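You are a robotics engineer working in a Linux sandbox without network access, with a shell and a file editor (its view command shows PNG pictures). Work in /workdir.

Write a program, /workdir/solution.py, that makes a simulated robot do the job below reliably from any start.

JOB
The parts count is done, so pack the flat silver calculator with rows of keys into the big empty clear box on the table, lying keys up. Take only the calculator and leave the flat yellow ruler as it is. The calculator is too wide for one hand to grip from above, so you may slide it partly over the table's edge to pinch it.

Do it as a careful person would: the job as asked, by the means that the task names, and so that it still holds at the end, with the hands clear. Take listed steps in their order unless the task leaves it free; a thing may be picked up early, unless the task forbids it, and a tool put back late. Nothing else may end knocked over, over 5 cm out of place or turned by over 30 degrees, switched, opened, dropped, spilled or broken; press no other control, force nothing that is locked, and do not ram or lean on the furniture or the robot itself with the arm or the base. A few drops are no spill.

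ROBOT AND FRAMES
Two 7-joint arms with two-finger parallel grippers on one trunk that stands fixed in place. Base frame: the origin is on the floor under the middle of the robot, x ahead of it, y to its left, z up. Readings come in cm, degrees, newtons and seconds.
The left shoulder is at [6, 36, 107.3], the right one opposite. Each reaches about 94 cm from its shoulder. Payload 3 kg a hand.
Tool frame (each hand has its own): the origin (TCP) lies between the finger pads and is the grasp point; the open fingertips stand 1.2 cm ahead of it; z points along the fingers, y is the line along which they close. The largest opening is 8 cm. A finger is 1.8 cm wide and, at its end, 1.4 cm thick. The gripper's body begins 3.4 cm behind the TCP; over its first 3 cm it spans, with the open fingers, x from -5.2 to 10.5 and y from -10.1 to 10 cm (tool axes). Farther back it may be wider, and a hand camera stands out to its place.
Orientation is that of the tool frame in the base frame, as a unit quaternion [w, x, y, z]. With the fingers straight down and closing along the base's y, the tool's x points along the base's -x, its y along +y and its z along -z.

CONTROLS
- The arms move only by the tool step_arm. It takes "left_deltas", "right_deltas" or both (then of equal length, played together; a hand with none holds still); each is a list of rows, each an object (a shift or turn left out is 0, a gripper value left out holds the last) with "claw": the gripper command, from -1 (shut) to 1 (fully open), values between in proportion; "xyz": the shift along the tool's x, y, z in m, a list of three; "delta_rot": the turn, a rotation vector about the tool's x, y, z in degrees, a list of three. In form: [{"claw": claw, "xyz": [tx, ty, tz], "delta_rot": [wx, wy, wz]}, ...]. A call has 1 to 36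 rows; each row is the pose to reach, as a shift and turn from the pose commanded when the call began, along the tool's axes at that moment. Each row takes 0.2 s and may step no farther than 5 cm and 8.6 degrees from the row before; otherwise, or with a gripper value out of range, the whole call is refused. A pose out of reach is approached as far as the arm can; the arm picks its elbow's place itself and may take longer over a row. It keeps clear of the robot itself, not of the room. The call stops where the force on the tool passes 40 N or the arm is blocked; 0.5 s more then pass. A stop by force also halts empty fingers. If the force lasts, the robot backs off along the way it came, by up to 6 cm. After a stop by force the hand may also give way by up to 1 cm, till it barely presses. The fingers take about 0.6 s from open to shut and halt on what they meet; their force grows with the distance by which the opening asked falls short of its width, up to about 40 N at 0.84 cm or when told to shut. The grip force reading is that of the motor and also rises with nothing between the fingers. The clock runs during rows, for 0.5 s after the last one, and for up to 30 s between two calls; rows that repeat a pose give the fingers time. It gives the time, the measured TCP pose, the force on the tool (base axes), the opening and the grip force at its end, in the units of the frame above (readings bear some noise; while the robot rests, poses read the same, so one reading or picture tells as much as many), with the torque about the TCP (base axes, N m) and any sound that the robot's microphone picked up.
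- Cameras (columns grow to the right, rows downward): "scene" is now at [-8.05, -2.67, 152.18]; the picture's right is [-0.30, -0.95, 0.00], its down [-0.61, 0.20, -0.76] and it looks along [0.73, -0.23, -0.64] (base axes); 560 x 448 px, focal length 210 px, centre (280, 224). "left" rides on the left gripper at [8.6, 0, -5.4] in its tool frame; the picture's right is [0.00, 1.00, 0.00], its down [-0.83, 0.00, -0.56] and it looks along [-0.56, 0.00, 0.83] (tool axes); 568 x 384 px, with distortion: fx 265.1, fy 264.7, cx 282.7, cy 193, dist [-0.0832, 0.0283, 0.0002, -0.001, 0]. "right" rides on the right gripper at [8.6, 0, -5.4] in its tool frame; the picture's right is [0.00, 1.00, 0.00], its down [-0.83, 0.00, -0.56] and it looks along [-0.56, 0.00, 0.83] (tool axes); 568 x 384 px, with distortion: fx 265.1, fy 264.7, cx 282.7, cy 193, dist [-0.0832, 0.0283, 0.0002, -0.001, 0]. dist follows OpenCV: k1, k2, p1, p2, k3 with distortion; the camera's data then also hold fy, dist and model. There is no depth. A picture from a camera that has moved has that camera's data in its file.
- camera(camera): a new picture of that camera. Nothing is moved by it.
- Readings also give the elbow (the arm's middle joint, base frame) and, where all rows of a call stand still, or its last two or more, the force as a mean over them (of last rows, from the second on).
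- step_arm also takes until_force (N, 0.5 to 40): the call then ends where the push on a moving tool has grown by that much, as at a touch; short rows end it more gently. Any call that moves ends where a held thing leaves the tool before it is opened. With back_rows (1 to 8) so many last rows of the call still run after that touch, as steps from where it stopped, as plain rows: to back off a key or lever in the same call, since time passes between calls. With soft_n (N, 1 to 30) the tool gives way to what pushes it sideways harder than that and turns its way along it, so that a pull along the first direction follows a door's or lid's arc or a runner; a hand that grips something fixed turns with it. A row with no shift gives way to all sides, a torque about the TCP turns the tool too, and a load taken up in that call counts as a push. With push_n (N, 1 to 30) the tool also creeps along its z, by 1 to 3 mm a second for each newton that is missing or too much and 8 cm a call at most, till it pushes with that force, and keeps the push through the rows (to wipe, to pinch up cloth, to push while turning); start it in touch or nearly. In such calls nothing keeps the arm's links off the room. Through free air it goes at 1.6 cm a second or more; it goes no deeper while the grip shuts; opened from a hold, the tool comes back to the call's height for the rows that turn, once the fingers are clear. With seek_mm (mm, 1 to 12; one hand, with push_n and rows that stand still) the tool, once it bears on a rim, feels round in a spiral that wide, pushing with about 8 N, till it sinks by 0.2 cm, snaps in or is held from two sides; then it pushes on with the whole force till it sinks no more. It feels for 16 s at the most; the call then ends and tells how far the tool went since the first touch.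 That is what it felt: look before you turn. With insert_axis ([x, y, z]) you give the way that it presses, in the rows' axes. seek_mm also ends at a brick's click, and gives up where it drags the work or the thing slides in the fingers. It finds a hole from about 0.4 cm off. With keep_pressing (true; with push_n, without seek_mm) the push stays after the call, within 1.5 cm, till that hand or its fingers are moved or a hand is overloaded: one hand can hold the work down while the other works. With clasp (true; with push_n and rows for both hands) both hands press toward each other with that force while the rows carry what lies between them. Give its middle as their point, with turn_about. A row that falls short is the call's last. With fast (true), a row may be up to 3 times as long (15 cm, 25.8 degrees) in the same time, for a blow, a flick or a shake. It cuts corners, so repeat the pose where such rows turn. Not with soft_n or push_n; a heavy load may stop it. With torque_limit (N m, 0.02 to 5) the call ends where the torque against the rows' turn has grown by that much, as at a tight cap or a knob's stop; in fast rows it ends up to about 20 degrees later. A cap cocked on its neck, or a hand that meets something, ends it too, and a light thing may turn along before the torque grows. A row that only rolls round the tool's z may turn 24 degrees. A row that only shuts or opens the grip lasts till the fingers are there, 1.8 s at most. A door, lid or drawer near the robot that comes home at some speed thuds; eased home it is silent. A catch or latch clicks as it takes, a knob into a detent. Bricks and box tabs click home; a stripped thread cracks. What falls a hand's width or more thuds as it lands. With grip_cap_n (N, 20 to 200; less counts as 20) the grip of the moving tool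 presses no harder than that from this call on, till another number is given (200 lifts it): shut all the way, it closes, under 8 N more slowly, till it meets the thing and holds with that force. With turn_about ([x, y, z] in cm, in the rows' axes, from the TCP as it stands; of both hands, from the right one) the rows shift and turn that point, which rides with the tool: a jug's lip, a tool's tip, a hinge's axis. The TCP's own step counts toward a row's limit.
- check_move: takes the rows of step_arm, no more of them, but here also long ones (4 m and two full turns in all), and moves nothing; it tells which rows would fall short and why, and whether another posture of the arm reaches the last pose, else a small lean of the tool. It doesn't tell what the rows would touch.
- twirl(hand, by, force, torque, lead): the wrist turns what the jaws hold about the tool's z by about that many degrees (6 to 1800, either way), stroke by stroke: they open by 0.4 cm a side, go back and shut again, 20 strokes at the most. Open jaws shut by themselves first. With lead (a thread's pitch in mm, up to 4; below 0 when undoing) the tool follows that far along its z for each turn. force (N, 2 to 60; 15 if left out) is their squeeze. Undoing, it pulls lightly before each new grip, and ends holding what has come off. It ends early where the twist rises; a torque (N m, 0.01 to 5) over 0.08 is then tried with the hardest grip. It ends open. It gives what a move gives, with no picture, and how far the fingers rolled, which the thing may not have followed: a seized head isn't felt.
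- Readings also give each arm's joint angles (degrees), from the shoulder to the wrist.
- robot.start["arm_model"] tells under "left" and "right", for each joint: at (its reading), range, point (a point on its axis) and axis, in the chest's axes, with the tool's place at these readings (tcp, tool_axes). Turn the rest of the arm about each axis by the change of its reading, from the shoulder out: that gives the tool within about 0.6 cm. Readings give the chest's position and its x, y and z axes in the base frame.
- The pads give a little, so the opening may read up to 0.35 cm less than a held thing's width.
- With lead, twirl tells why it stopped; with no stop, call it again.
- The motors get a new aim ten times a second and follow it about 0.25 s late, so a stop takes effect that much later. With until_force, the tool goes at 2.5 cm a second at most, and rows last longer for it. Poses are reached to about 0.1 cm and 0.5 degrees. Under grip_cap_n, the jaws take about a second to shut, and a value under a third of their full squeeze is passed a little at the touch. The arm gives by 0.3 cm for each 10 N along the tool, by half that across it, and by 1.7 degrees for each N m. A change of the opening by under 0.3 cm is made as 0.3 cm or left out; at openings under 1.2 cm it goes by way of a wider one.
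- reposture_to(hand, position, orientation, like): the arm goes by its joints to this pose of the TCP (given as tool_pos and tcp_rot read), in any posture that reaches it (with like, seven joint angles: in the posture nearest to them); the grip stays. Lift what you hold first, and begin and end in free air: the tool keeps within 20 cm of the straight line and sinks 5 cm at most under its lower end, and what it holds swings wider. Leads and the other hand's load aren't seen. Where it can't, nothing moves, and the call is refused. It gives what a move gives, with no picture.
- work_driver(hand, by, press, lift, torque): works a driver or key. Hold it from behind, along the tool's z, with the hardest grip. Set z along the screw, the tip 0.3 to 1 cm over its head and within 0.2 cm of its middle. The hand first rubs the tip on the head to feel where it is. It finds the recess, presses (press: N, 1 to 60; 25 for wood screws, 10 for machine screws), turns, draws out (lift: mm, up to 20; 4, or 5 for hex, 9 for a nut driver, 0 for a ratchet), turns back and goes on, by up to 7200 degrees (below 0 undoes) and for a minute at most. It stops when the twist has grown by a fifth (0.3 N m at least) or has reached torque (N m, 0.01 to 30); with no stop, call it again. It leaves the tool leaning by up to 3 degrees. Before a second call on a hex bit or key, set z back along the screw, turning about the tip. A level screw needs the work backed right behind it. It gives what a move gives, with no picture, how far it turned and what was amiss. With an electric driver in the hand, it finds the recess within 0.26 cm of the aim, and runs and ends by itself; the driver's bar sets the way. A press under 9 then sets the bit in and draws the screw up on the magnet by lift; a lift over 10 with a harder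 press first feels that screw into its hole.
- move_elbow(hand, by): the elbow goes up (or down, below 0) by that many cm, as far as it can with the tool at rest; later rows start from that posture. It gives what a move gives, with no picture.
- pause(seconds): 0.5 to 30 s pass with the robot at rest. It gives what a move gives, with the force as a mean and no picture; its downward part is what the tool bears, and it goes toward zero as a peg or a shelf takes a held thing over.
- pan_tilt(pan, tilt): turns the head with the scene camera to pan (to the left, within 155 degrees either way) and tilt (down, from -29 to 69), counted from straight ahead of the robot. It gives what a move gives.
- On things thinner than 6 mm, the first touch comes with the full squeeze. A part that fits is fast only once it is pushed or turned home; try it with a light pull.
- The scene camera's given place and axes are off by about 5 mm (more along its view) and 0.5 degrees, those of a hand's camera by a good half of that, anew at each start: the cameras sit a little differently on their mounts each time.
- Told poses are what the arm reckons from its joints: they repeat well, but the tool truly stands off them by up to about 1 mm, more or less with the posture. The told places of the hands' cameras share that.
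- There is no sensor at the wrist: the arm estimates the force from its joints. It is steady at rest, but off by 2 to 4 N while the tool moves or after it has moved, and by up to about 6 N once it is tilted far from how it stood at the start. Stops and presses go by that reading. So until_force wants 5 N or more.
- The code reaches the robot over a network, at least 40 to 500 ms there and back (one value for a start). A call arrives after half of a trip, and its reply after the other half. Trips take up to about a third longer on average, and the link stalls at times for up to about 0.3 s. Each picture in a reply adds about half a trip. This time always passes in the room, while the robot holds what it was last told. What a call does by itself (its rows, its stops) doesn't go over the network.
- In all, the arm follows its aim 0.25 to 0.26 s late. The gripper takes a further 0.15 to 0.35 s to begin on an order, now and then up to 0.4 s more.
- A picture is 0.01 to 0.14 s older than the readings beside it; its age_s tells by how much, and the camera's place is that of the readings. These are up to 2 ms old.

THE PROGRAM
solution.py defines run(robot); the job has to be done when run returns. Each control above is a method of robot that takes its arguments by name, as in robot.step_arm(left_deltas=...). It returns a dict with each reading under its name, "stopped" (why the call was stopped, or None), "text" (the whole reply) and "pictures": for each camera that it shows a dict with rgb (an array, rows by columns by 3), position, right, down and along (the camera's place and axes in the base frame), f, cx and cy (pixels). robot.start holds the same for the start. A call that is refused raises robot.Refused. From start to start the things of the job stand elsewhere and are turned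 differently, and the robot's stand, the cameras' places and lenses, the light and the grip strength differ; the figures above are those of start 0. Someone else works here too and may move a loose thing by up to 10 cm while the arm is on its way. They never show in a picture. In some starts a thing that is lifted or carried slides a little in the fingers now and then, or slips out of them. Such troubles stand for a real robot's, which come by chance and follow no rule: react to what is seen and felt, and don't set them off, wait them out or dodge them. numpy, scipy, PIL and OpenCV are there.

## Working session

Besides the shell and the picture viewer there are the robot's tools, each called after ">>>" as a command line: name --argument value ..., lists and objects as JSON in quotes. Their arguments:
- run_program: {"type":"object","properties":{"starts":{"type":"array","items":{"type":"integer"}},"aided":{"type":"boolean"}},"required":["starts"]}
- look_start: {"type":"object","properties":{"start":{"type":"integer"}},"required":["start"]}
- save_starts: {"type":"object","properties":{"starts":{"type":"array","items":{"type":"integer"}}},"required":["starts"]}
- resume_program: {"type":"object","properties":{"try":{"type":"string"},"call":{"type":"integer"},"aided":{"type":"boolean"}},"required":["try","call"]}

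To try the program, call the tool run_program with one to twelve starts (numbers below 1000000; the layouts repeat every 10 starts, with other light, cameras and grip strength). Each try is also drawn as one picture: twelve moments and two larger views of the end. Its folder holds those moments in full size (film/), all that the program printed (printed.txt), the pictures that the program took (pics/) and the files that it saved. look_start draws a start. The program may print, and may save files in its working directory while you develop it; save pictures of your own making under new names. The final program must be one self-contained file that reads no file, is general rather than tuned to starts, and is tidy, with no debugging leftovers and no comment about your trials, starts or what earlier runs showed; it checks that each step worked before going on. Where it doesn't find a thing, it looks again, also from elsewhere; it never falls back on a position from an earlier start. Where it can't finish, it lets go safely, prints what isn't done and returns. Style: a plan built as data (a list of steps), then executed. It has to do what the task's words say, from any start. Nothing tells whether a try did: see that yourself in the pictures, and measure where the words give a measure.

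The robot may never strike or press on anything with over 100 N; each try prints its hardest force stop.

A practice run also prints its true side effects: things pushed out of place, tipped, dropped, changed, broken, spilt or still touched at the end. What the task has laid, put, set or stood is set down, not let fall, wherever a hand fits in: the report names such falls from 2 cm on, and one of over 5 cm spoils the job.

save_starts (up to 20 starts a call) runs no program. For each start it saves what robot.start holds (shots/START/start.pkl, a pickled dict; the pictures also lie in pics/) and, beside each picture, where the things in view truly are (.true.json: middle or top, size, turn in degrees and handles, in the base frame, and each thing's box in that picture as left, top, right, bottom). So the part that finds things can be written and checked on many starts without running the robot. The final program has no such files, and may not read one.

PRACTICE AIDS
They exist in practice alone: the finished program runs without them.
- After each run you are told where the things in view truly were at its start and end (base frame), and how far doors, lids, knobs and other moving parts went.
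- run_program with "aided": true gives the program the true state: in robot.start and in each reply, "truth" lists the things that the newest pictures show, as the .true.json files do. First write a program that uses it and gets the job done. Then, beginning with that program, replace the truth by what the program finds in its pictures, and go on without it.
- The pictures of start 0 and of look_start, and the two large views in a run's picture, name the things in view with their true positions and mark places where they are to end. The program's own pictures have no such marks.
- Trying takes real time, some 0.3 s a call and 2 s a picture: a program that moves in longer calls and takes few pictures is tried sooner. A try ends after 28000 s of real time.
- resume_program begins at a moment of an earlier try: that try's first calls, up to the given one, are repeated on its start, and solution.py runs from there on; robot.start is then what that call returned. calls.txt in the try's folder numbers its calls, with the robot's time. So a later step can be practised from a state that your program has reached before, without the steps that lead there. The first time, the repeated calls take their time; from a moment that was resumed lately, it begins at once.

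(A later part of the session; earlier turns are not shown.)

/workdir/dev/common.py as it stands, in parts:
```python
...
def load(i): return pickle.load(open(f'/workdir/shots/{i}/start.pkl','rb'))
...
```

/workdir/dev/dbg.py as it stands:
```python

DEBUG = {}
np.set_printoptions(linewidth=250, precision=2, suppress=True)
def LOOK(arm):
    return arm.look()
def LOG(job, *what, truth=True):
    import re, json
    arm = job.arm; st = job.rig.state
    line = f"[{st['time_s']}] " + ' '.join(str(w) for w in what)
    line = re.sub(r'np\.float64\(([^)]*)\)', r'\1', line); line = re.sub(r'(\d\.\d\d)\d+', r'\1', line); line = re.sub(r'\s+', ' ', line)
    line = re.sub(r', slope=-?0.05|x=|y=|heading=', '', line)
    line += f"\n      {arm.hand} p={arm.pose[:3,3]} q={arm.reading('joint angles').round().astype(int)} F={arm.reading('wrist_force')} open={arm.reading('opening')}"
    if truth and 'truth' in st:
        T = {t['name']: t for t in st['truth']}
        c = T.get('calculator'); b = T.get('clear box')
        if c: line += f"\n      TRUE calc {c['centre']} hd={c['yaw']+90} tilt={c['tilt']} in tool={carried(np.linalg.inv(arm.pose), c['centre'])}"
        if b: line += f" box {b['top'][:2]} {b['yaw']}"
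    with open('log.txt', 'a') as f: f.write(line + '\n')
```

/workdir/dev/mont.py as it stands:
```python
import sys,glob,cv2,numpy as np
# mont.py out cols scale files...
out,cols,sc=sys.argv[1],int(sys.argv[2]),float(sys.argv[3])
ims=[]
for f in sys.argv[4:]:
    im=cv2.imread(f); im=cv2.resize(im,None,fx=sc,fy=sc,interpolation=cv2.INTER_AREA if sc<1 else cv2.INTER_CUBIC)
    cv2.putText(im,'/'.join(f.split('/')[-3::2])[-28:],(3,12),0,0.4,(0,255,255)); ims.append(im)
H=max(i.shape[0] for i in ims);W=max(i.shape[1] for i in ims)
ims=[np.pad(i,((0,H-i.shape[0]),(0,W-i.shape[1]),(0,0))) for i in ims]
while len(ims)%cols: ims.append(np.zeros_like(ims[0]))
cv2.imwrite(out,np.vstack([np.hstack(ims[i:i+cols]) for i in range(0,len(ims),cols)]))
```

>>> resume_program --try "017_start52" --call 9 --aided true

```text
start 52: the program crashed; ended at 129 s after 58 calls; force stops 0; side effects: none; picture: runs/020_start52/film.png
truly, at the start (base frame, cm): calculator middle [49.6, 9.2, 76.0], turned 51.0 degrees; clear box top [72.1, -3.7, 75.4], turned 76.0 degrees; ruler middle [118.3, 37.4, 75.1], turned 159.0 degrees; hand brush middle [63.5, 28.5, 78.9], turned 45.0 degrees; big clear box middle [72.1, -3.7, 77.7], turned 76.0 degrees; kitchen scale middle [86.8, 20.7, 75.9], turned -45.0 degrees; kitchen scale tare button middle [84.6, 10.7, 76.9], slid to -0.0 (shut 0.0, open 0.2)
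truly, at the end (base frame, cm): calculator middle [53.4, 0.4, 76.0], turned 157.0 degrees; ruler middle [118.3, 37.4, 75.1], turned 159.0 degrees; big clear box middle [72.1, -3.7, 77.7], turned 76.0 degrees; hand brush middle [63.5, 28.5, 78.9], turned 45.0 degrees; kitchen scale tare button middle [84.6, 10.7, 76.9], slid to -0.0 (shut 0.0, open 0.2); kitchen scale middle [86.8, 20.7, 75.9], turned -45.0 degrees
truly, parts that move: kitchen scale tare button slides from 0 (shut) to 2 (open) mm: -0 at the start, -0 to -0 on the way, -0 at the end
22 5.6 7 3.5 ['turn 106 lost 0 off 0.1[ 1.5  2.4 23.2]', 'turn -105 lost 2 off 0.3[ 2.8 -2.  20.9]']
22 5.6 7 3.5 ['turn 103 lost 2 off 0.2[ 2.5 -1.5 21.6]', 'turn -104 lost 0 off 0.4[ 0.8 -2.6 21.3]']
18 5.6 7 3.5 ['turn 105 lost 6 off 0.6[ 3.7  1.6 18.9]', 'turn -100 lost 3 off 0.2[ 0.8 -2.1 18.7]']
Traceback (most recent call last):
  File "solution.py", line 1185, in run
    arm.move(raised(arm.pose, 2))
    ~~~~~~~~^^^^^^^^^^^^^^^^^^^^^
  File "solution.py", line 603, in move
    raise Trouble(f"the {self.hand} arm fell {distance:.1f} cm and {angle:.0f} degrees short")
<run_path>.Trouble: the right arm fell 1.7 cm and 1 degrees short
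```

```bash
cd /workdir/dev; sed -i 's/in ((22, 5.6, 7, 3.5), .*:$/in ((25, 5.6, 7, 3.5), (25, 4.0, 7, 3.5), (25, 2.2, 7, 3.5), (22, 5.6, 6.4, 3.5), (25, 5.6, 7, 3.5)):/; s/arm.move(raised(arm.pose, 2))/p0 = arm.pose; arm.move(raised(arm.pose, 3.5), cm=0.7, within=3); print("   lift", (arm.pose - p0)[:3, 3])/' x1.py
cat p0_head.py p1_vision.py p2_arm.py p3_plan.py p4_job.py x1.py dbg.py > ../solution.py
```

```text
(no output)
```

>>> resume_program --try "017_start52" --call 9 --aided true

```text
start 52: the program ran to its end; ended at 182 s after 84 calls; force stops 0; side effects: calculator is still touched; picture: runs/021_start52/film.png
truly, at the start (base frame, cm): calculator middle [49.6, 9.2, 76.0], turned 51.0 degrees; clear box top [72.1, -3.7, 75.4], turned 76.0 degrees; ruler middle [118.3, 37.4, 75.1], turned 159.0 degrees; hand brush middle [63.5, 28.5, 78.9], turned 45.0 degrees; big clear box middle [72.1, -3.7, 77.7], turned 76.0 degrees; kitchen scale middle [86.8, 20.7, 75.9], turned -45.0 degrees; kitchen scale tare button middle [84.6, 10.7, 76.9], slid to -0.0 (shut 0.0, open 0.2)
truly, at the end (base frame, cm): calculator middle [50.0, 9.5, 76.0], turned 53.0 degrees; ruler middle [118.3, 37.4, 75.1], turned 159.0 degrees; big clear box middle [72.1, -3.7, 77.7], turned 76.0 degrees; hand brush middle [63.5, 28.5, 78.9], turned 45.0 degrees; kitchen scale tare button middle [84.6, 10.7, 76.9], slid to -0.0 (shut 0.0, open 0.2); kitchen scale middle [86.8, 20.7, 75.9], turned -45.0 degrees
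truly, parts that move: kitchen scale tare button slides from 0 (shut) to 2 (open) mm: -0 at the start, -0 to -0 on the way, -0 at the end
   lift [-0.05  0.02  3.49]
   lift [-0.43 -0.35  1.91]
25 5.6 7 3.5 ['turn 106 lost 0 off 0.4[ 2.6  2.9 24.4]', 'turn -105 lost 1 off 0.5[ 1.7 -5.6 25.4]']
   lift [-0.44 -0.06  2.06]
   lift [-0.52 -0.3   2.07]
25 4.0 7 3.5 ['turn 104 lost 5 off 0.5[ 3.9  1.2 27. ]', 'turn -100 lost 1 off 0.1[ 5.  -4.3 25.3]']
   lift [-0.62 -0.02  2.07]
   lift [-0.48  0.04  2.09]
25 2.2 7 3.5 ['turn 104 lost 0 off 0.4[ 2.  -7.2 26.9]', 'turn -105 lost 1 off 0.2[ 4.4 -3.2 23.8]']
   lift [-0.58 -0.11  2.11]
   lift [-0.45 -0.34  2.14]
22 5.6 6.4 3.5 ['turn 105 lost 0 off 0.1[ 2.7  0.9 22.3]', 'turn -105 lost 4 off 0.2[ 1.3 -3.8 22.5]']
   lift [-0.38 -0.04  2.29]
   lift [-0.58 -0.37  1.96]
25 5.6 7 3.5 ['turn 101 lost 0 off 0.4[ 3.4  1.2 26.3]', 'turn -105 lost 1 off 0.5[ 1.4 -4.4 24.8]']
```

```bash
cd /workdir/runs/017_start55; ls pics | grep png | tr '\n' ' '; for f in pics/0{14,18,22,28}_right.true.json; do python3 -c "
import json,sys
try: print([(t['centre'],t['yaw']) for t in json.load(open('$f'))['things'] if 'brush' in t['name']])
except Exception as e: print(e)"; done; python3 ../../dev/mont.py /workdir/dev/m.png 2 1.0 $(ls pics/*.png | sed -n '6,9p')
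```

```text
000_left.png 000_right.png 000_scene.png 004_right.png 008_right.png 015_right.png 019_right.png 023_right.png 029_right.png 034_right.png 041_right.png 044_right.png 046_right.png 051_right.png 054_right.png 057_right.png 059_right.png 066_right.png [Errno 2] No such file or directory: 'pics/014_right.true.json'
[Errno 2] No such file or directory: 'pics/018_right.true.json'
[Errno 2] No such file or directory: 'pics/022_right.true.json'
[Errno 2] No such file or directory: 'pics/028_right.true.json'
```

View /workdir/dev/m.png

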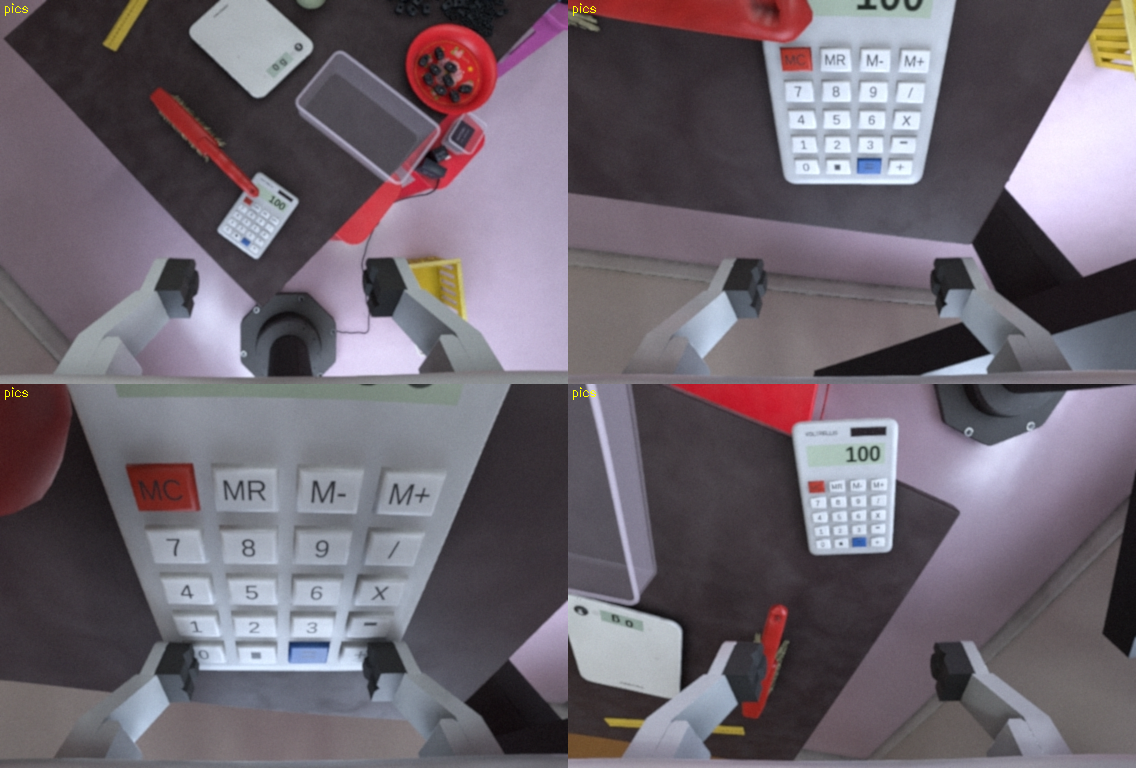

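```bash
cd /workdir/dev; ls; cat mk.sh; wc -l p*.py dbg.py; cat p0_head.py
```

```text
common.py
dbg.py
ds.py
e1.py
e2.py
e3.py
e4.py
e5.py
e6.py
ed.py
face.py
feas.py
kin.py
lg.sh
lib.py
lib2.py
m.png
m0.png
m2.png
m4.png
m6.png
m8.png
mk.sh
mont.py
p0_head.py
p1_vision.py
p2_arm.py
p3_plan.py
p4_job.py
rim.py
sl.py
st.py
summ.py
tb.py
tik.py
tops.png
tops.py
tp.py
tplot.py
tq.py
tr.py
tr2.py
tv.py
x1.py
cd /workdir/dev; cat p0_head.py p1_vision.py p2_arm.py p3_plan.py p4_job.py dbg.py > ../solution.py; python3 -m py_compile ../solution.py
  187 p0_head.py
  269 p1_vision.py
  177 p2_arm.py
  271 p3_plan.py
  266 p4_job.py
   18 dbg.py
 1188 total
"""Pack the calculator into the clear box, keys up.

One hand slides the calculator partly over the table's edge, pinches the free
end, stands the far end on the box's floor and lowers the near end on its lower
finger. Lengths are in cm and angles in degrees, in the robot's base frame.
"""
from dataclasses import dataclass, replace
from itertools import product

import cv2
import numpy as np
from scipy.ndimage import gaussian_filter1d
from scipy.optimize import minimize
from scipy.spatial.transform import Rotation

# The things of the job.
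TABLE_Z = 75.0
LENGTH, WIDTH, THICK = 14.5, 10.0, 1.6
SLOPE = 0.058                       # the calculator thickens toward its display
BLOCK = np.array(list(product((-7.3, 7.3), (-5.1, 5.1), (-0.1, 2.0))))  # round the calculator
BOX_INNER = np.array([11.7, 6.2])   # half sizes: the hollow,
BOX_LIP = np.array([12.5, 7.0])     # the middle of the rim,
BOX_OUTER = np.array([12.9, 7.4])   # and its outside
BOX_FLOOR, BOX_RIM = 0.4, 5.5       # above the table

# The hand, in its tool frame.
TIP = 1.2                           # fingertips ahead of the TCP
PALM = 3.4                          # body behind the TCP
WIDE_OPEN = 8.0
FINGER = ((-0.25, 1.5), (1.8, 1.5), (3.0, -2.0), (3.0, -PALM), (-0.25, -PALM))  # y and z, from its pad
HAND_CAMERA_AT = np.array([8.6, 0.0, -5.4])
HAND_CAMERA_AXES = np.array([[0, 1, 0], [-0.829, 0, -0.559], [-0.559, 0, 0.829]]).T

# How the job is done.
OVERHANG = 4.6                      # of the calculator over the table's edge
BITE = 2.2                          # from its free end to the TCP
PRESS_SPOTS = (5.6, 4.0, 2.2)       # from its middle to the fingers that slide it, the best first
PRESS_FORCE = 12.0
PRESS_OPENING = 7.0
CARRY_HEIGHT = 9.0                  # of the calculator's lowest edge over the table
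FREE_AIR = 24.0                     # over the table: from this height on the arms may swing
PROBE_GAP = 2.5                     # from the box's far wall to where the floor is first felt for

UP = np.array([0.0, 0.0, 1.0])
ACROSS = np.array([0.0, 1.0, 0.0])
SIDE = {"left": 1, "right": -1}


# ---------------------------------------------------------------- geometry

def unit(heading):
    return np.array([np.cos(np.radians(heading)), np.sin(np.radians(heading)), 0.0])


def wrap(angle, period=360):
    return (angle + period / 2) % period - period / 2


def spin(axis, angle):
    """Rotation matrix about a unit axis."""
    x, y, z = axis
    k = np.array([[0, -z, y], [z, 0, -x], [-y, x, 0]])
    return np.eye(3) + np.sin(np.radians(angle)) * k + (1 - np.cos(np.radians(angle))) * k @ k


def rotvec(matrix):
    return Rotation.from_matrix(matrix).as_rotvec(degrees=True)


def at_height(point, z):
    return np.array([point[0], point[1], z])


def frame(origin=(0, 0, 0), axes=np.eye(3)):
    matrix = np.eye(4)
    matrix[:3, :3], matrix[:3, 3] = axes, origin
    return matrix


def carried(pose, points):
    """Points given in a frame, as seen from outside it."""
    return np.asarray(points, float) @ pose[:3, :3].T + pose[:3, 3]


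def raised(pose, height):
    return frame(height * UP) @ pose


def between(first, last, share):
    turn = Rotation.from_rotvec(share * rotvec(first[:3, :3].T @ last[:3, :3]), degrees=True)
    return frame(first[:3, 3] + share * (last[:3, 3] - first[:3, 3]), first[:3, :3] @ turn.as_matrix())


def apart(first, last):
    """The distance and the angle between two poses."""
    return (np.linalg.norm(last[:3, 3] - first[:3, 3]),
            np.linalg.norm(rotvec(first[:3, :3].T @ last[:3, :3])))


def subdivide(poses, cm, degrees):
    """Poses after the first one, evenly spaced along the way through all of them."""
    legs = [max(*np.divide(apart(a, b), (cm, degrees)), 1e-6) for a, b in zip(poses, poses[1:])]
    marks = np.concatenate([[0.0], np.cumsum(legs)])
    path = []
    for mark in np.linspace(0, marks[-1], int(np.ceil(marks[-1])) + 1)[1:]:
        leg = min(np.searchsorted(marks, mark) - 1, len(legs) - 1)
        path.append(between(poses[leg], poses[leg + 1], (mark - marks[leg]) / legs[leg]))
    return path


def fingers_down(point, heading):
    """The hand's camera rides behind the fingers and looks along the heading."""
    return frame(point, spin(UP, heading) @ np.diag([-1.0, 1.0, -1.0]))


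def camera_pose(eye, target, heading):
    """The tool pose that aims its camera at a target, the picture's top toward the heading."""
    along = np.subtract(target, eye) / np.linalg.norm(np.subtract(target, eye))
    right = np.cross(along, unit(heading))
    right /= np.linalg.norm(right)
    axes = np.column_stack([right, np.cross(along, right), along]) @ HAND_CAMERA_AXES.T
    axes = Rotation.from_matrix(axes).as_matrix()
    return frame(eye - axes @ HAND_CAMERA_AT, axes)


def rectangle(half, corner=0.0, step=0.5):
    """Points along the straight parts of a rectangle's sides, and their outward normals."""
    points, normals = [], []
    for axis, sign in product((0, 1), (1, -1)):
        span = half[1 - axis] - corner
        for along in np.linspace(-span, span, int(2 * span / step) + 1):
            point, normal = np.zeros(3), np.zeros(3)
            point[axis], point[1 - axis], normal[axis] = sign * half[axis], along, sign
            points.append(point)
            normals.append(normal)
    return np.array(points), np.array(normals)


@dataclass
class Place:
    """A frame on the table: its origin and the heading of its x axis."""
    x: float
    y: float
    heading: float

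    def frame(self):
        return frame((self.x, self.y, TABLE_Z), spin(UP, self.heading))

    def point(self, local):
        return np.asarray(local, float) @ spin(UP, self.heading).T + [self.x, self.y, 0.0]

    def local(self, point):
        return (np.asarray(point, float) - [self.x, self.y, 0.0]) @ spin(UP, self.heading)

    def moved(self, x, y, heading):
        return replace(self, x=x, y=y, heading=heading)

    def reversed(self):
        """The same oblong, counted from its other end."""
        return replace(self, heading=self.heading + 180)

    def facing(self, heading):
        return self if abs(wrap(self.heading - heading)) <= 90 else self.reversed()

    def distance(self, other):
        return float(np.hypot(self.x - other.x, self.y - other.y))

    def near(self, other, within):
        """Within so many cm, and seven degrees for each of them."""
        return self.distance(other) < within and abs(wrap(self.heading - other.heading)) < 7 * within

    def depth(self, points):
        """For the table's corner: how far points lie inside both edges."""
        return self.local(points)[..., :2].min(axis=-1)



@dataclass
class Wedge(Place):
    """The calculator: its frame has the origin under its middle and x along its length."""
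    slope: float = SLOPE

    def top(self, x):
        return THICK + self.slope * x

    def reversed(self):
        return Wedge(self.x, self.y, self.heading + 180, -self.slope)
```

```bash
cd /workdir/dev; cat p1_vision.py
```

```text
# ------------------------------------------------------------------ vision

GLARE = 238  # brighter than this in every colour, a spot tells nothing


class Shot:
    """A picture that can be read at points of the room."""

    def __init__(self, picture):
        self.rgb = picture["rgb"].astype(np.float32)
        self.eye = np.asarray(picture["position"], float)
        self.axes = np.array([picture[name] for name in ("right", "down", "along")], float).T
        self.focal = np.array([picture["f"], picture.get("fy", picture["f"])])
        self.centre = np.array([picture["cx"], picture["cy"]])
        self.lens = picture.get("dist", np.zeros(5))
        self.clear = np.ones(self.rgb.shape[:2], np.float32)

    def hide(self, corners):
        """Leave out what lies behind a convex body."""
        cv2.fillConvexPoly(self.clear, cv2.convexHull(self.pixels(corners).astype(np.int32)), 0.0)

    def pixels(self, points):
        rays = (points - self.eye) @ self.axes
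        depth = np.maximum(rays[..., 2], 1e-3)
        x, y = rays[..., 0] / depth, rays[..., 1] / depth
        r2 = np.minimum(x * x + y * y, 4.0)
        k1, k2, p1, p2, k3 = self.lens
        gain = 1 + r2 * (k1 + r2 * (k2 + r2 * k3))
        bent = np.stack([x * gain + 2 * p1 * x * y + p2 * (r2 + 2 * x * x),
                         y * gain + 2 * p2 * x * y + p1 * (r2 + 2 * y * y)], axis=-1)
        return np.clip(bent * self.focal + self.centre, -1e4, 1e4).astype(np.float32)

    def read(self, points):
        """Colours at a two-dimensional array of points, and which of them are in view."""
        pixels = self.pixels(points)
        colours = cv2.remap(self.rgb, pixels, None, cv2.INTER_LINEAR)
        return colours, cv2.remap(self.clear, pixels, None, cv2.INTER_LINEAR) > 0.99


def grid(place, radius, z, cell):
    """A square of points at height z; its rows run along the place's x axis, its columns along y."""
    ticks = np.arange(-radius, radius + cell / 2, cell)
    x, y = np.meshgrid(ticks, ticks, indexing="ij")
    return place.point(np.stack([x, y, np.full_like(x, z)], axis=-1))


def change(profile, step):
    """How steeply the colour changes along each profile."""
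    return np.linalg.norm(gaussian_filter1d(profile, 0.15 / step, axis=1, order=1), axis=2) / step


def ridge(profile, step):
    """How far each sample stands out as a narrow bright line."""
    return -gaussian_filter1d(profile.mean(axis=2), 0.3 / step, axis=1, order=2) / step ** 2


def fit_outline(shot, outline, guess, response, spans, step=0.04):
    """Move an outline, given as a function of three numbers, onto the picture's edges.

    Returns the numbers and, for each point of the outline, whether it was in
    view and whether it lies on an edge.
    """
    guess = np.array(guess, float)
    for span in spans:
        points, normals = outline(*guess)
        offsets = np.arange(-span - 0.6, span + 0.6, step)
        colours, visible = shot.read(points[:, None] + offsets[:, None] * normals[:, None])
        near = np.abs(offsets) <= span
        strength = response(colours, step)[:, near]
        seen = visible.all(axis=1)
        if seen.sum() < 12:
            return guess, seen, np.zeros_like(seen)
        shift, peak = offsets[near][strength.argmax(axis=1)], strength.max(axis=1)
        trust = seen * np.clip(peak / max(np.median(peak[seen]), 1e-6), 0, 1) ** 2
        slopes = np.stack([((outline(*(guess + 0.01 * way))[0] - points) * normals).sum(axis=1) / 0.01
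                           for way in np.eye(3)], axis=1).clip(-3, 3)
        move = np.zeros(3)
        for scale in (span, span / 2, 0.3, 0.3):
            weight = trust / (1 + ((shift - slopes @ move) / scale) ** 2) ** 2
            normal = slopes.T @ (weight[:, None] * slopes) + np.diag([0.05, 0.05, 0.001])
            move = np.linalg.solve(normal, slopes.T @ (weight * shift))
        guess += move
    return guess, seen, (trust > 0.1) & (np.abs(shift - slopes @ move) < 0.3)


def calculator_face(cell, border):
    """A drawing of the calculator from above, its display toward the last rows."""
    fine = 0.025
    along, across = np.meshgrid(*[np.arange(-n * cell / 2, n * cell / 2 - fine / 2, fine) + fine / 2
                                  for n in (2 * round((size / 2 + border) / cell) + 1
                                            for size in (LENGTH, WIDTH))], indexing="ij")
    patches = [(0, 0, LENGTH, WIDTH, (185, 185, 188)), (4.28, 0, 1.9, 7.6, (160, 175, 150)),
               (6.28, -2.15, 0.75, 3.3, (40, 35, 40))]
    colours = {(0, 0): (160, 55, 45), (4, 2): (60, 95, 165)}
    patches += [(1.22 - 1.69 * row, 3.17 - 2.11 * column, 1.25, 1.65,
                 colours.get((row, column), (200, 200, 203))) for row in range(5) for column in range(4)]
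    face = np.full(along.shape + (3,), 65, np.float32)
    for x, y, length, width, colour in patches:
        face[(np.abs(along - x) < length / 2) & (np.abs(across - y) < width / 2)] = colour
    return cv2.resize(face, None, fx=fine / cell, fy=fine / cell, interpolation=cv2.INTER_AREA)


def pattern(image, visible, cell):
    """The key-sized patches of a picture, without lettering and shading; colour counts more than brightness."""
    image = np.log(cv2.morphologyEx(image, cv2.MORPH_CLOSE, np.ones((3, 3), np.uint8)) + 20)
    image -= 0.5 * image.mean(axis=2, keepdims=True)
    weight = visible.astype(np.float32)
    fine, coarse = (cv2.GaussianBlur(image * weight[..., None], (0, 0), size / cell)[visible]
                    / cv2.GaussianBlur(weight, (0, 0), size / cell)[visible, None] for size in (0.2, 1.2))
    return (fine - coarse).ravel()


def fit_calculator(shot, guess, base=TABLE_Z, cell=0.2):
    """Refine the calculator's place by the pattern of its face; None if the picture doesn't bear it out."""
    drawing = calculator_face(cell, -0.5)
    ticks = [(np.arange(count) - count // 2) * cell * np.sign(guess.slope) for count in drawing.shape[:2]]
    x, y = np.meshgrid(*ticks, indexing="ij")
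    face = np.stack([x, y, base + guess.top(x)], axis=-1)

    def mismatch(numbers):
        view, visible = shot.read(guess.moved(*numbers).point(face))
        visible &= view.min(axis=2) < GLARE
        if visible.mean() < 0.25:
            return 0.0
        return -np.corrcoef(pattern(view, visible, cell), pattern(drawing, visible, cell))[0, 1]

    nearby = np.array([guess.x, guess.y, guess.heading]) + list(product(*[np.linspace(-1.4, 1.4, 5)] * 2, (-4, 4)))
    simplex = min(nearby, key=mismatch) + [(0, 0, 0), (0.4, 0, 0), (0, 0.4, 0), (0, 0, 4)]
    best = minimize(mismatch, simplex[0], method="Nelder-Mead",
                    options={"initial_simplex": simplex, "xatol": 0.02, "fatol": 1e-3})
    DEBUG['fit'] = round(-float(best.fun), 2)
    return guess.moved(*best.x) if -best.fun > 0.46 else None


def find_calculator(shot, around, radius, base=TABLE_Z, cell=0.25):
    """Search for the calculator's face; the heading found points to its display."""
    framed, inner = calculator_face(cell, 0.75), calculator_face(cell, -0.5)
    inset = (np.array(framed.shape[:2]) - inner.shape[:2]) // 2
    best, guess = 0.0, None
    for heading in range(0, 180, 5):
        points = grid(Place(around.x, around.y, heading), radius + 8, base + THICK, cell)
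        view, _ = shot.read(points)
        for half_turn, order in ((0, 1), (180, -1)):
            whole, face = (cv2.matchTemplate(view, np.ascontiguousarray(part[::order, ::order]),
                                             cv2.TM_CCOEFF_NORMED) for part in (framed, inner))
            face = face[inset[0]:-inset[0], inset[1]:-inset[1]]
            score = 0.25 * whole + 0.75 * np.minimum(whole, face)
            row, column = np.unravel_index(score.argmax(), score.shape)
            if score[row, column] > best:
                middle = points[row + framed.shape[0] // 2, column + framed.shape[1] // 2]
                best, guess = score[row, column], Wedge(middle[0], middle[1], heading + half_turn)
    DEBUG['calc'] = best
    return fit_calculator(shot, guess, base) if guess else None


def fit_box(shot, guess, spans=(1.0, 0.6, 0.4)):
    """Refine the box's place by its rim; None if the picture doesn't bear it out."""
    sides, ways = rectangle(BOX_LIP, corner=1.8)
    sides[:, 2] = TABLE_Z + BOX_RIM - 0.1

    def outline(x, y, heading):
        return Place(x, y, heading).point(sides), ways @ spin(UP, heading).T

    found, seen, good = fit_outline(shot, outline, (guess.x, guess.y, guess.heading), ridge, spans)
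    on_ends, on_sides = (good[ways[:, axis] != 0].sum() for axis in (0, 1))
    DEBUG['boxfit'] = (int(on_ends), int(on_sides), int(seen.sum()))
    if on_ends < 8 or on_sides < 20 or good.sum() < 0.55 * seen.sum():
        return None
    return Place(*found)


def find_box(shot, around, radius, cell=0.25):
    """Search for four thin bright lines that have the size of the box's rim."""
    half = np.round((BOX_LIP) / cell).astype(int)
    best, guess = 0.0, None
    for heading in range(0, 180, 3):
        points = grid(Place(around.x, around.y, heading), radius + 13, TABLE_Z + BOX_RIM - 0.1, cell)
        view, visible = shot.read(points)
        light = cv2.GaussianBlur(np.log(view.mean(axis=2) + 10), (0, 0), 0.8)
        sides = []
        for axis in (0, 1):
            beside = np.maximum(np.roll(light, 4, axis), np.roll(light, -4, axis))
            line = np.clip((light - beside) / 0.1, 0, 1) * visible
            wide, long = [3, 3], [1, 1]
            wide[axis], long[axis] = 1, 2 * (half[1 - axis] - 5) + 1
            line = cv2.blur(cv2.dilate(line, np.ones(wide[::-1], np.uint8)), tuple(long))
            sides += [np.roll(line, sign * half[axis], axis) for sign in (1, -1)]
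        score = (0.75 * np.mean(sides, axis=0) + 0.25 * np.min(sides, axis=0))
        score = score[half[0]:-half[0], half[0]:-half[0]]
        row, column = np.unravel_index(score.argmax(), score.shape)
        if score[row, column] > best:
            middle = points[row + half[0], column + half[0]]
            best, guess = score[row, column], Place(middle[0], middle[1], heading)
    DEBUG['box'] = best
    return fit_box(shot, guess) if best > 0.55 else None


def table_colour(shot, calculator):
    """The colour of the bare top: the darker part of what lies round the calculator."""
    colours, visible = shot.read(grid(calculator, 16, TABLE_Z, 0.5))
    colours = colours[visible]
    light = colours.mean(axis=1)
    return np.median(colours[light <= np.percentile(light, 45)], axis=0)


def looks_bare(colours, colour):
    ratio = np.log((cv2.blur(colours, (3, 3)) + 8) / (colour + 8))
    light = ratio.mean(axis=2)
    return (np.abs(light) < 0.42) & (np.abs(ratio - light[..., None]).max(axis=2) < 0.12)


def fit_table(shot, guess, spans=(1.0, 0.6, 0.4)):
    """Refine the table's corner by its two edges; None if the picture doesn't bear it out."""
    along = np.arange(2.0, 60.0, 0.5)[:, None]
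    edges = np.vstack([along * [1, 0, 0], along * [0, 1, 0]]) + TABLE_Z * UP
    ways = np.repeat([[0.0, -1, 0], [-1, 0, 0]], len(along), axis=0)

    def outline(x, y, heading):
        return Place(x, y, heading).point(edges), ways @ spin(UP, heading).T

    found, seen, good = fit_outline(shot, outline, (guess.x, guess.y, guess.heading), change, spans)
    seen, good = seen.reshape(2, -1).sum(axis=1), good.reshape(2, -1).sum(axis=1)
    DEBUG['tablefit'] = good, seen
    return Place(*found) if (good >= np.maximum(25, 0.5 * seen)).all() else None


def find_table(shot, calculator, cell=0.5):
    """The corner nearest the robot: the top fills the first quadrant of the frame found."""
    colour = table_colour(shot, calculator)
    radius, ahead = 50, 15
    behind = int((radius - ahead - 1) / cell)
    best, guess = 0.0, None
    for heading in np.arange(-80.0, -9.0, 1.0):
        middle = Place(calculator.x, calculator.y, heading).point((ahead, ahead, 0))
        points = grid(Place(middle[0], middle[1], heading), radius, TABLE_Z, cell)
        view, visible = shot.read(points)
        bare, light = looks_bare(view, colour), np.log(view + 10)
        lengths = []
        for axis in (0, 1):
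            step = np.linalg.norm(np.roll(light, 1, axis) - np.roll(light, -1, axis), axis=2)
            edge = np.clip((step - 0.1) / 0.4, 0, 1) * (0.4 + 0.6 * np.roll(bare, -2, axis))
            edge *= np.roll(visible, 2, axis) & np.roll(visible, -2, axis) & ~np.roll(bare, 2, axis)
            lengths.append(np.flip(np.flip(edge, 1 - axis).cumsum(axis=1 - axis), 1 - axis))
        score = np.sqrt(lengths).sum(axis=0)[:behind, :behind]
        row, column = np.unravel_index(score.argmax(), score.shape)
        if score[row, column] > best:
            best, guess = score[row, column], Place(*points[row, column, :2], heading)
    return fit_table(shot, guess) if guess else None


def find_clutter(shot, calculator, box, table, cell=0.5):
    """Where other things lie on the table, and where they would be at the height of the hand's body."""
    points = grid(calculator, 38, TABLE_Z, cell)
    view, visible = shot.read(points)
    colour = table_colour(shot, calculator)
    taken = ~looks_bare(view, colour) & (view.mean(axis=2) > colour.mean()) & visible
    taken = cv2.morphologyEx(taken.astype(np.uint8), cv2.MORPH_OPEN, np.ones((3, 3), np.uint8)) > 0
    points = points[taken & (table.depth(points) > 1.0)]

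    def on_ray(height):
        return points + (shot.eye - points) * height / (shot.eye[2] - TABLE_Z)

    for place, half, top in ((calculator, (LENGTH / 2, WIDTH / 2), THICK), (box, BOX_OUTER, BOX_RIM)):
        for height in (0, top / 2, top):
            points = points[(np.abs(place.local(on_ray(height))[:, :2]) > np.add(half, 1.0)).any(axis=1)]
    low = np.vstack([on_ray(3.0), box.point(rectangle(BOX_OUTER)[0])])
    return low, on_ray(7.0)
```

```bash
cd /workdir/dev; cat p2_arm.py
```

```text
# -------------------------------------------------------------------- arms

class Trouble(Exception):
    """A step did not come out as it should."""


class Chain:
    """An arm's kinematics, to tell ahead which postures do the job."""
    STRETCHED = 30.0         # the elbow's reading at full reach
    ARM, HAND = 81.0, 21.0   # the most from shoulder to wrist, and from there to the TCP
    TRUNK = 26.5, 81.0       # the wrist has to stay ahead of this x or above this z

    def __init__(self, start, hand):
        model = start["arm_model"][hand]
        chest = frame(start["chest position"], np.array(start["chest axes"]).T)
        self.rest = np.array(model["at"], float)
        self.low, self.high = np.array(model["range"], float).T
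        self.low[3] = self.STRETCHED
        self.points = carried(chest, model["point"])
        self.axes = np.array(model["axis"]) @ chest[:3, :3].T
        self.axes /= np.linalg.norm(self.axes, axis=1, keepdims=True)
        self.tool = chest @ frame(model["tcp"], Rotation.from_matrix(np.array(model["tool_axes"]).T).as_matrix())

    def forward(self, joints):
        pose, points, axes = np.eye(4), [], []
        for point, axis, angle in zip(self.points, self.axes, joints - self.rest):
            points.append(carried(pose, point))
            axes.append(pose[:3, :3] @ axis)
            turn = spin(axis, angle)
            pose = pose @ frame(point - turn @ point, turn)
        return pose @ self.tool, np.array(points), np.array(axes)

    def solve(self, pose, joints, easing=0):
        """Joint angles for a pose, near the given ones, or None; for `easing` rounds they drift off their limits."""
        for count in range(easing + 15):
            now, points, axes = self.forward(joints)
            error = np.concatenate([(pose - now)[:3, 3] / 30, np.radians(rotvec(pose[:3, :3] @ now[:3, :3].T))])
            if count >= easing and np.linalg.norm(error) < 3e-3:
                wrist = carried(pose, (0, 0, -self.HAND))
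                elbow_up = points[3, 2] > self.points[0, 2] - 5
                return joints if elbow_up and (wrist[0] > self.TRUNK[0] or wrist[2] > self.TRUNK[1]) else None
            slopes = np.vstack([np.cross(axes, now[:3, 3] - points).T / 30, axes.T])
            inverse = slopes.T @ np.linalg.inv(slopes @ slopes.T + 1e-3 * np.eye(6))
            move = inverse @ error
            if count < easing:
                push = np.exp((self.low - joints) / 20) - np.exp((joints - self.high) / 20)
                move += (np.eye(7) - inverse @ slopes) @ push * 0.5
            joints = np.clip(joints + np.degrees(move) / max(1, np.abs(move).max() / 0.5), self.low, self.high)
        return None

    def room(self, joints):
        """The least angle that any joint has left."""
        return min((joints - self.low).min(), (self.high - joints).min())

    def postures(self, pose):
        """Elbow-up postures for a pose, with the wrist turned in different ways."""
        if np.linalg.norm(carried(pose, (0, 0, -self.HAND)) - self.points[0]) > self.ARM:
            return []
        found = []
        for roll, twist in product((-130, 50), (-100, 0, 100)):
            joints = self.solve(pose, np.array([0, 40, 0, 110, twist, 60, roll], float), easing=20)
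            if joints is not None and all(np.abs(joints - other)[4:].max() > 50 for other in found):
                found.append(joints)
        return found

    def trace(self, joints, poses):
        """The least room at the joints along a way that begins in this posture; negative if it fails."""
        least = self.room(joints)
        for leg in zip([self.forward(joints)[0], *poses], poses):
            for pose in subdivide(leg, 8, 16):
                joints = self.solve(pose, joints)
                if joints is None:
                    return -1.0
                least = min(least, self.room(joints))
        return least


class Rig:
    """The robot's controls, with its latest readings."""

    def __init__(self, robot):
        self.robot, self.state = robot, dict(robot.start)
        self.arms = {hand: Arm(self, hand) for hand in SIDE}

    def call(self, control, **arguments):
        try:
            reply = getattr(self.robot, control)(**arguments)
        except self.robot.Refused as refusal:
            raise Trouble(f"{control} was refused: {refusal}") from refusal
        self.state.update(reply)
        return reply


class Arm:
    def __init__(self, rig, hand):
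        self.rig, self.hand = rig, hand
        self.chain = Chain(rig.state, hand)

    def reading(self, name):
        return np.array(self.rig.state[f"{self.hand}_{name}"], float)

    @property
    def pose(self):
        return frame(self.reading("tool_pos"), Rotation.from_quat(np.roll(self.reading("tcp_rot"), -1)).as_matrix())

    @property
    def opening(self):
        return float(self.reading("opening"))

    def look(self):
        """A new picture from the hand's camera, with the fingers left out."""
        shot = Shot(self.rig.call("camera", camera=self.hand)["pictures"][self.hand])
        for sign in (1, -1):
            shot.hide(carried(self.pose, [(x, sign * (self.opening / 2 + y), z) for x in (-1.3, 1.3) for y, z in FINGER]))
        return shot

    def rows(self, path, openings=None):
        back = np.linalg.inv(self.pose)
        rows = [{"xyz": (step[:3, 3] / 100).tolist(), "delta_rot": rotvec(step[:3, :3]).tolist()}
                for step in (back @ pose for pose in path)]
        if openings is not None:
            for row, opening in zip(rows, np.broadcast_to(openings, len(rows))):
                row["claw"] = float(np.clip(opening / 4 - 1, -1, 1))
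        return rows

    def play(self, path, openings=None, **options):
        """Run one call of rows; tells why it was stopped, or None."""
        return self.rig.call("step_arm", **{f"{self.hand}_deltas": self.rows(path, openings)}, **options)["stopped"]

    def can_follow(self, poses):
        """Whether the robot itself finds a way in reach, from the posture that the arm has now."""
        reply = self.rig.call("check_move", **{f"{self.hand}_deltas": self.rows(poses)})
        DEBUG['check'] = reply["text"]
        return "fall short" not in reply["text"]

    def move(self, *poses, opening=None, cm=4.0, degrees=7.0, within=1.5, **options):
        """Go through poses; a stop or a pose not reached is trouble."""
        path = subdivide([self.pose, *poses], cm, degrees)
        count = min(36, int(170 / degrees))
        for first in range(0, len(path), count):
            stopped = self.play(path[first:first + count], opening, **options)
            if stopped:
                raise Trouble(f"the {self.hand} arm was stopped: {stopped}")
        distance, angle = apart(self.pose, poses[-1])
        if distance > within or angle > 4 * within:
            raise Trouble(f"the {self.hand} arm fell {distance:.1f} cm and {angle:.0f} degrees short")

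    def touch(self, pose, force=6.0):
        """Creep toward a pose; tells whether something was met."""
        return bool(self.play(subdivide([self.pose, pose], 0.3, 2)[:36], until_force=force))

    def set_jaws(self, opening, rows=4):
        self.play([self.pose] * rows, opening)

    def swing(self, pose, joints=None, then=()):
        """Go to a pose by the joints, through free air: into the given posture, or the handiest for the poses then due."""
        now = self.reading("joint angles")
        if joints is None:
            options = self.chain.postures(pose)
            if not options:
                raise Trouble(f"the {self.hand} arm can't reach {pose[:3, 3].round()}")
            joints = max(options, key=lambda q: min(self.chain.trace(q, then), 25) - 0.01 * np.abs(q - now).sum())
        reply = self.rig.call("reposture_to", hand=self.hand, position=pose[:3, 3].tolist(), like=joints.tolist(),
                              orientation=np.roll(Rotation.from_matrix(pose[:3, :3]).as_quat(), 1).tolist())
        if reply["stopped"]:
            raise Trouble(f"the {self.hand} arm was stopped: {reply['stopped']}")

    def rise(self, z):
        if self.pose[2, 3] < z - 1:
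            self.move(raised(self.pose, z - self.pose[2, 3]), within=8)

    def park(self):
        home = fingers_down((42, 48 * SIDE[self.hand], 108), 0)
        if max(apart(self.pose, home)) > 3:
            self.swing(home)
```

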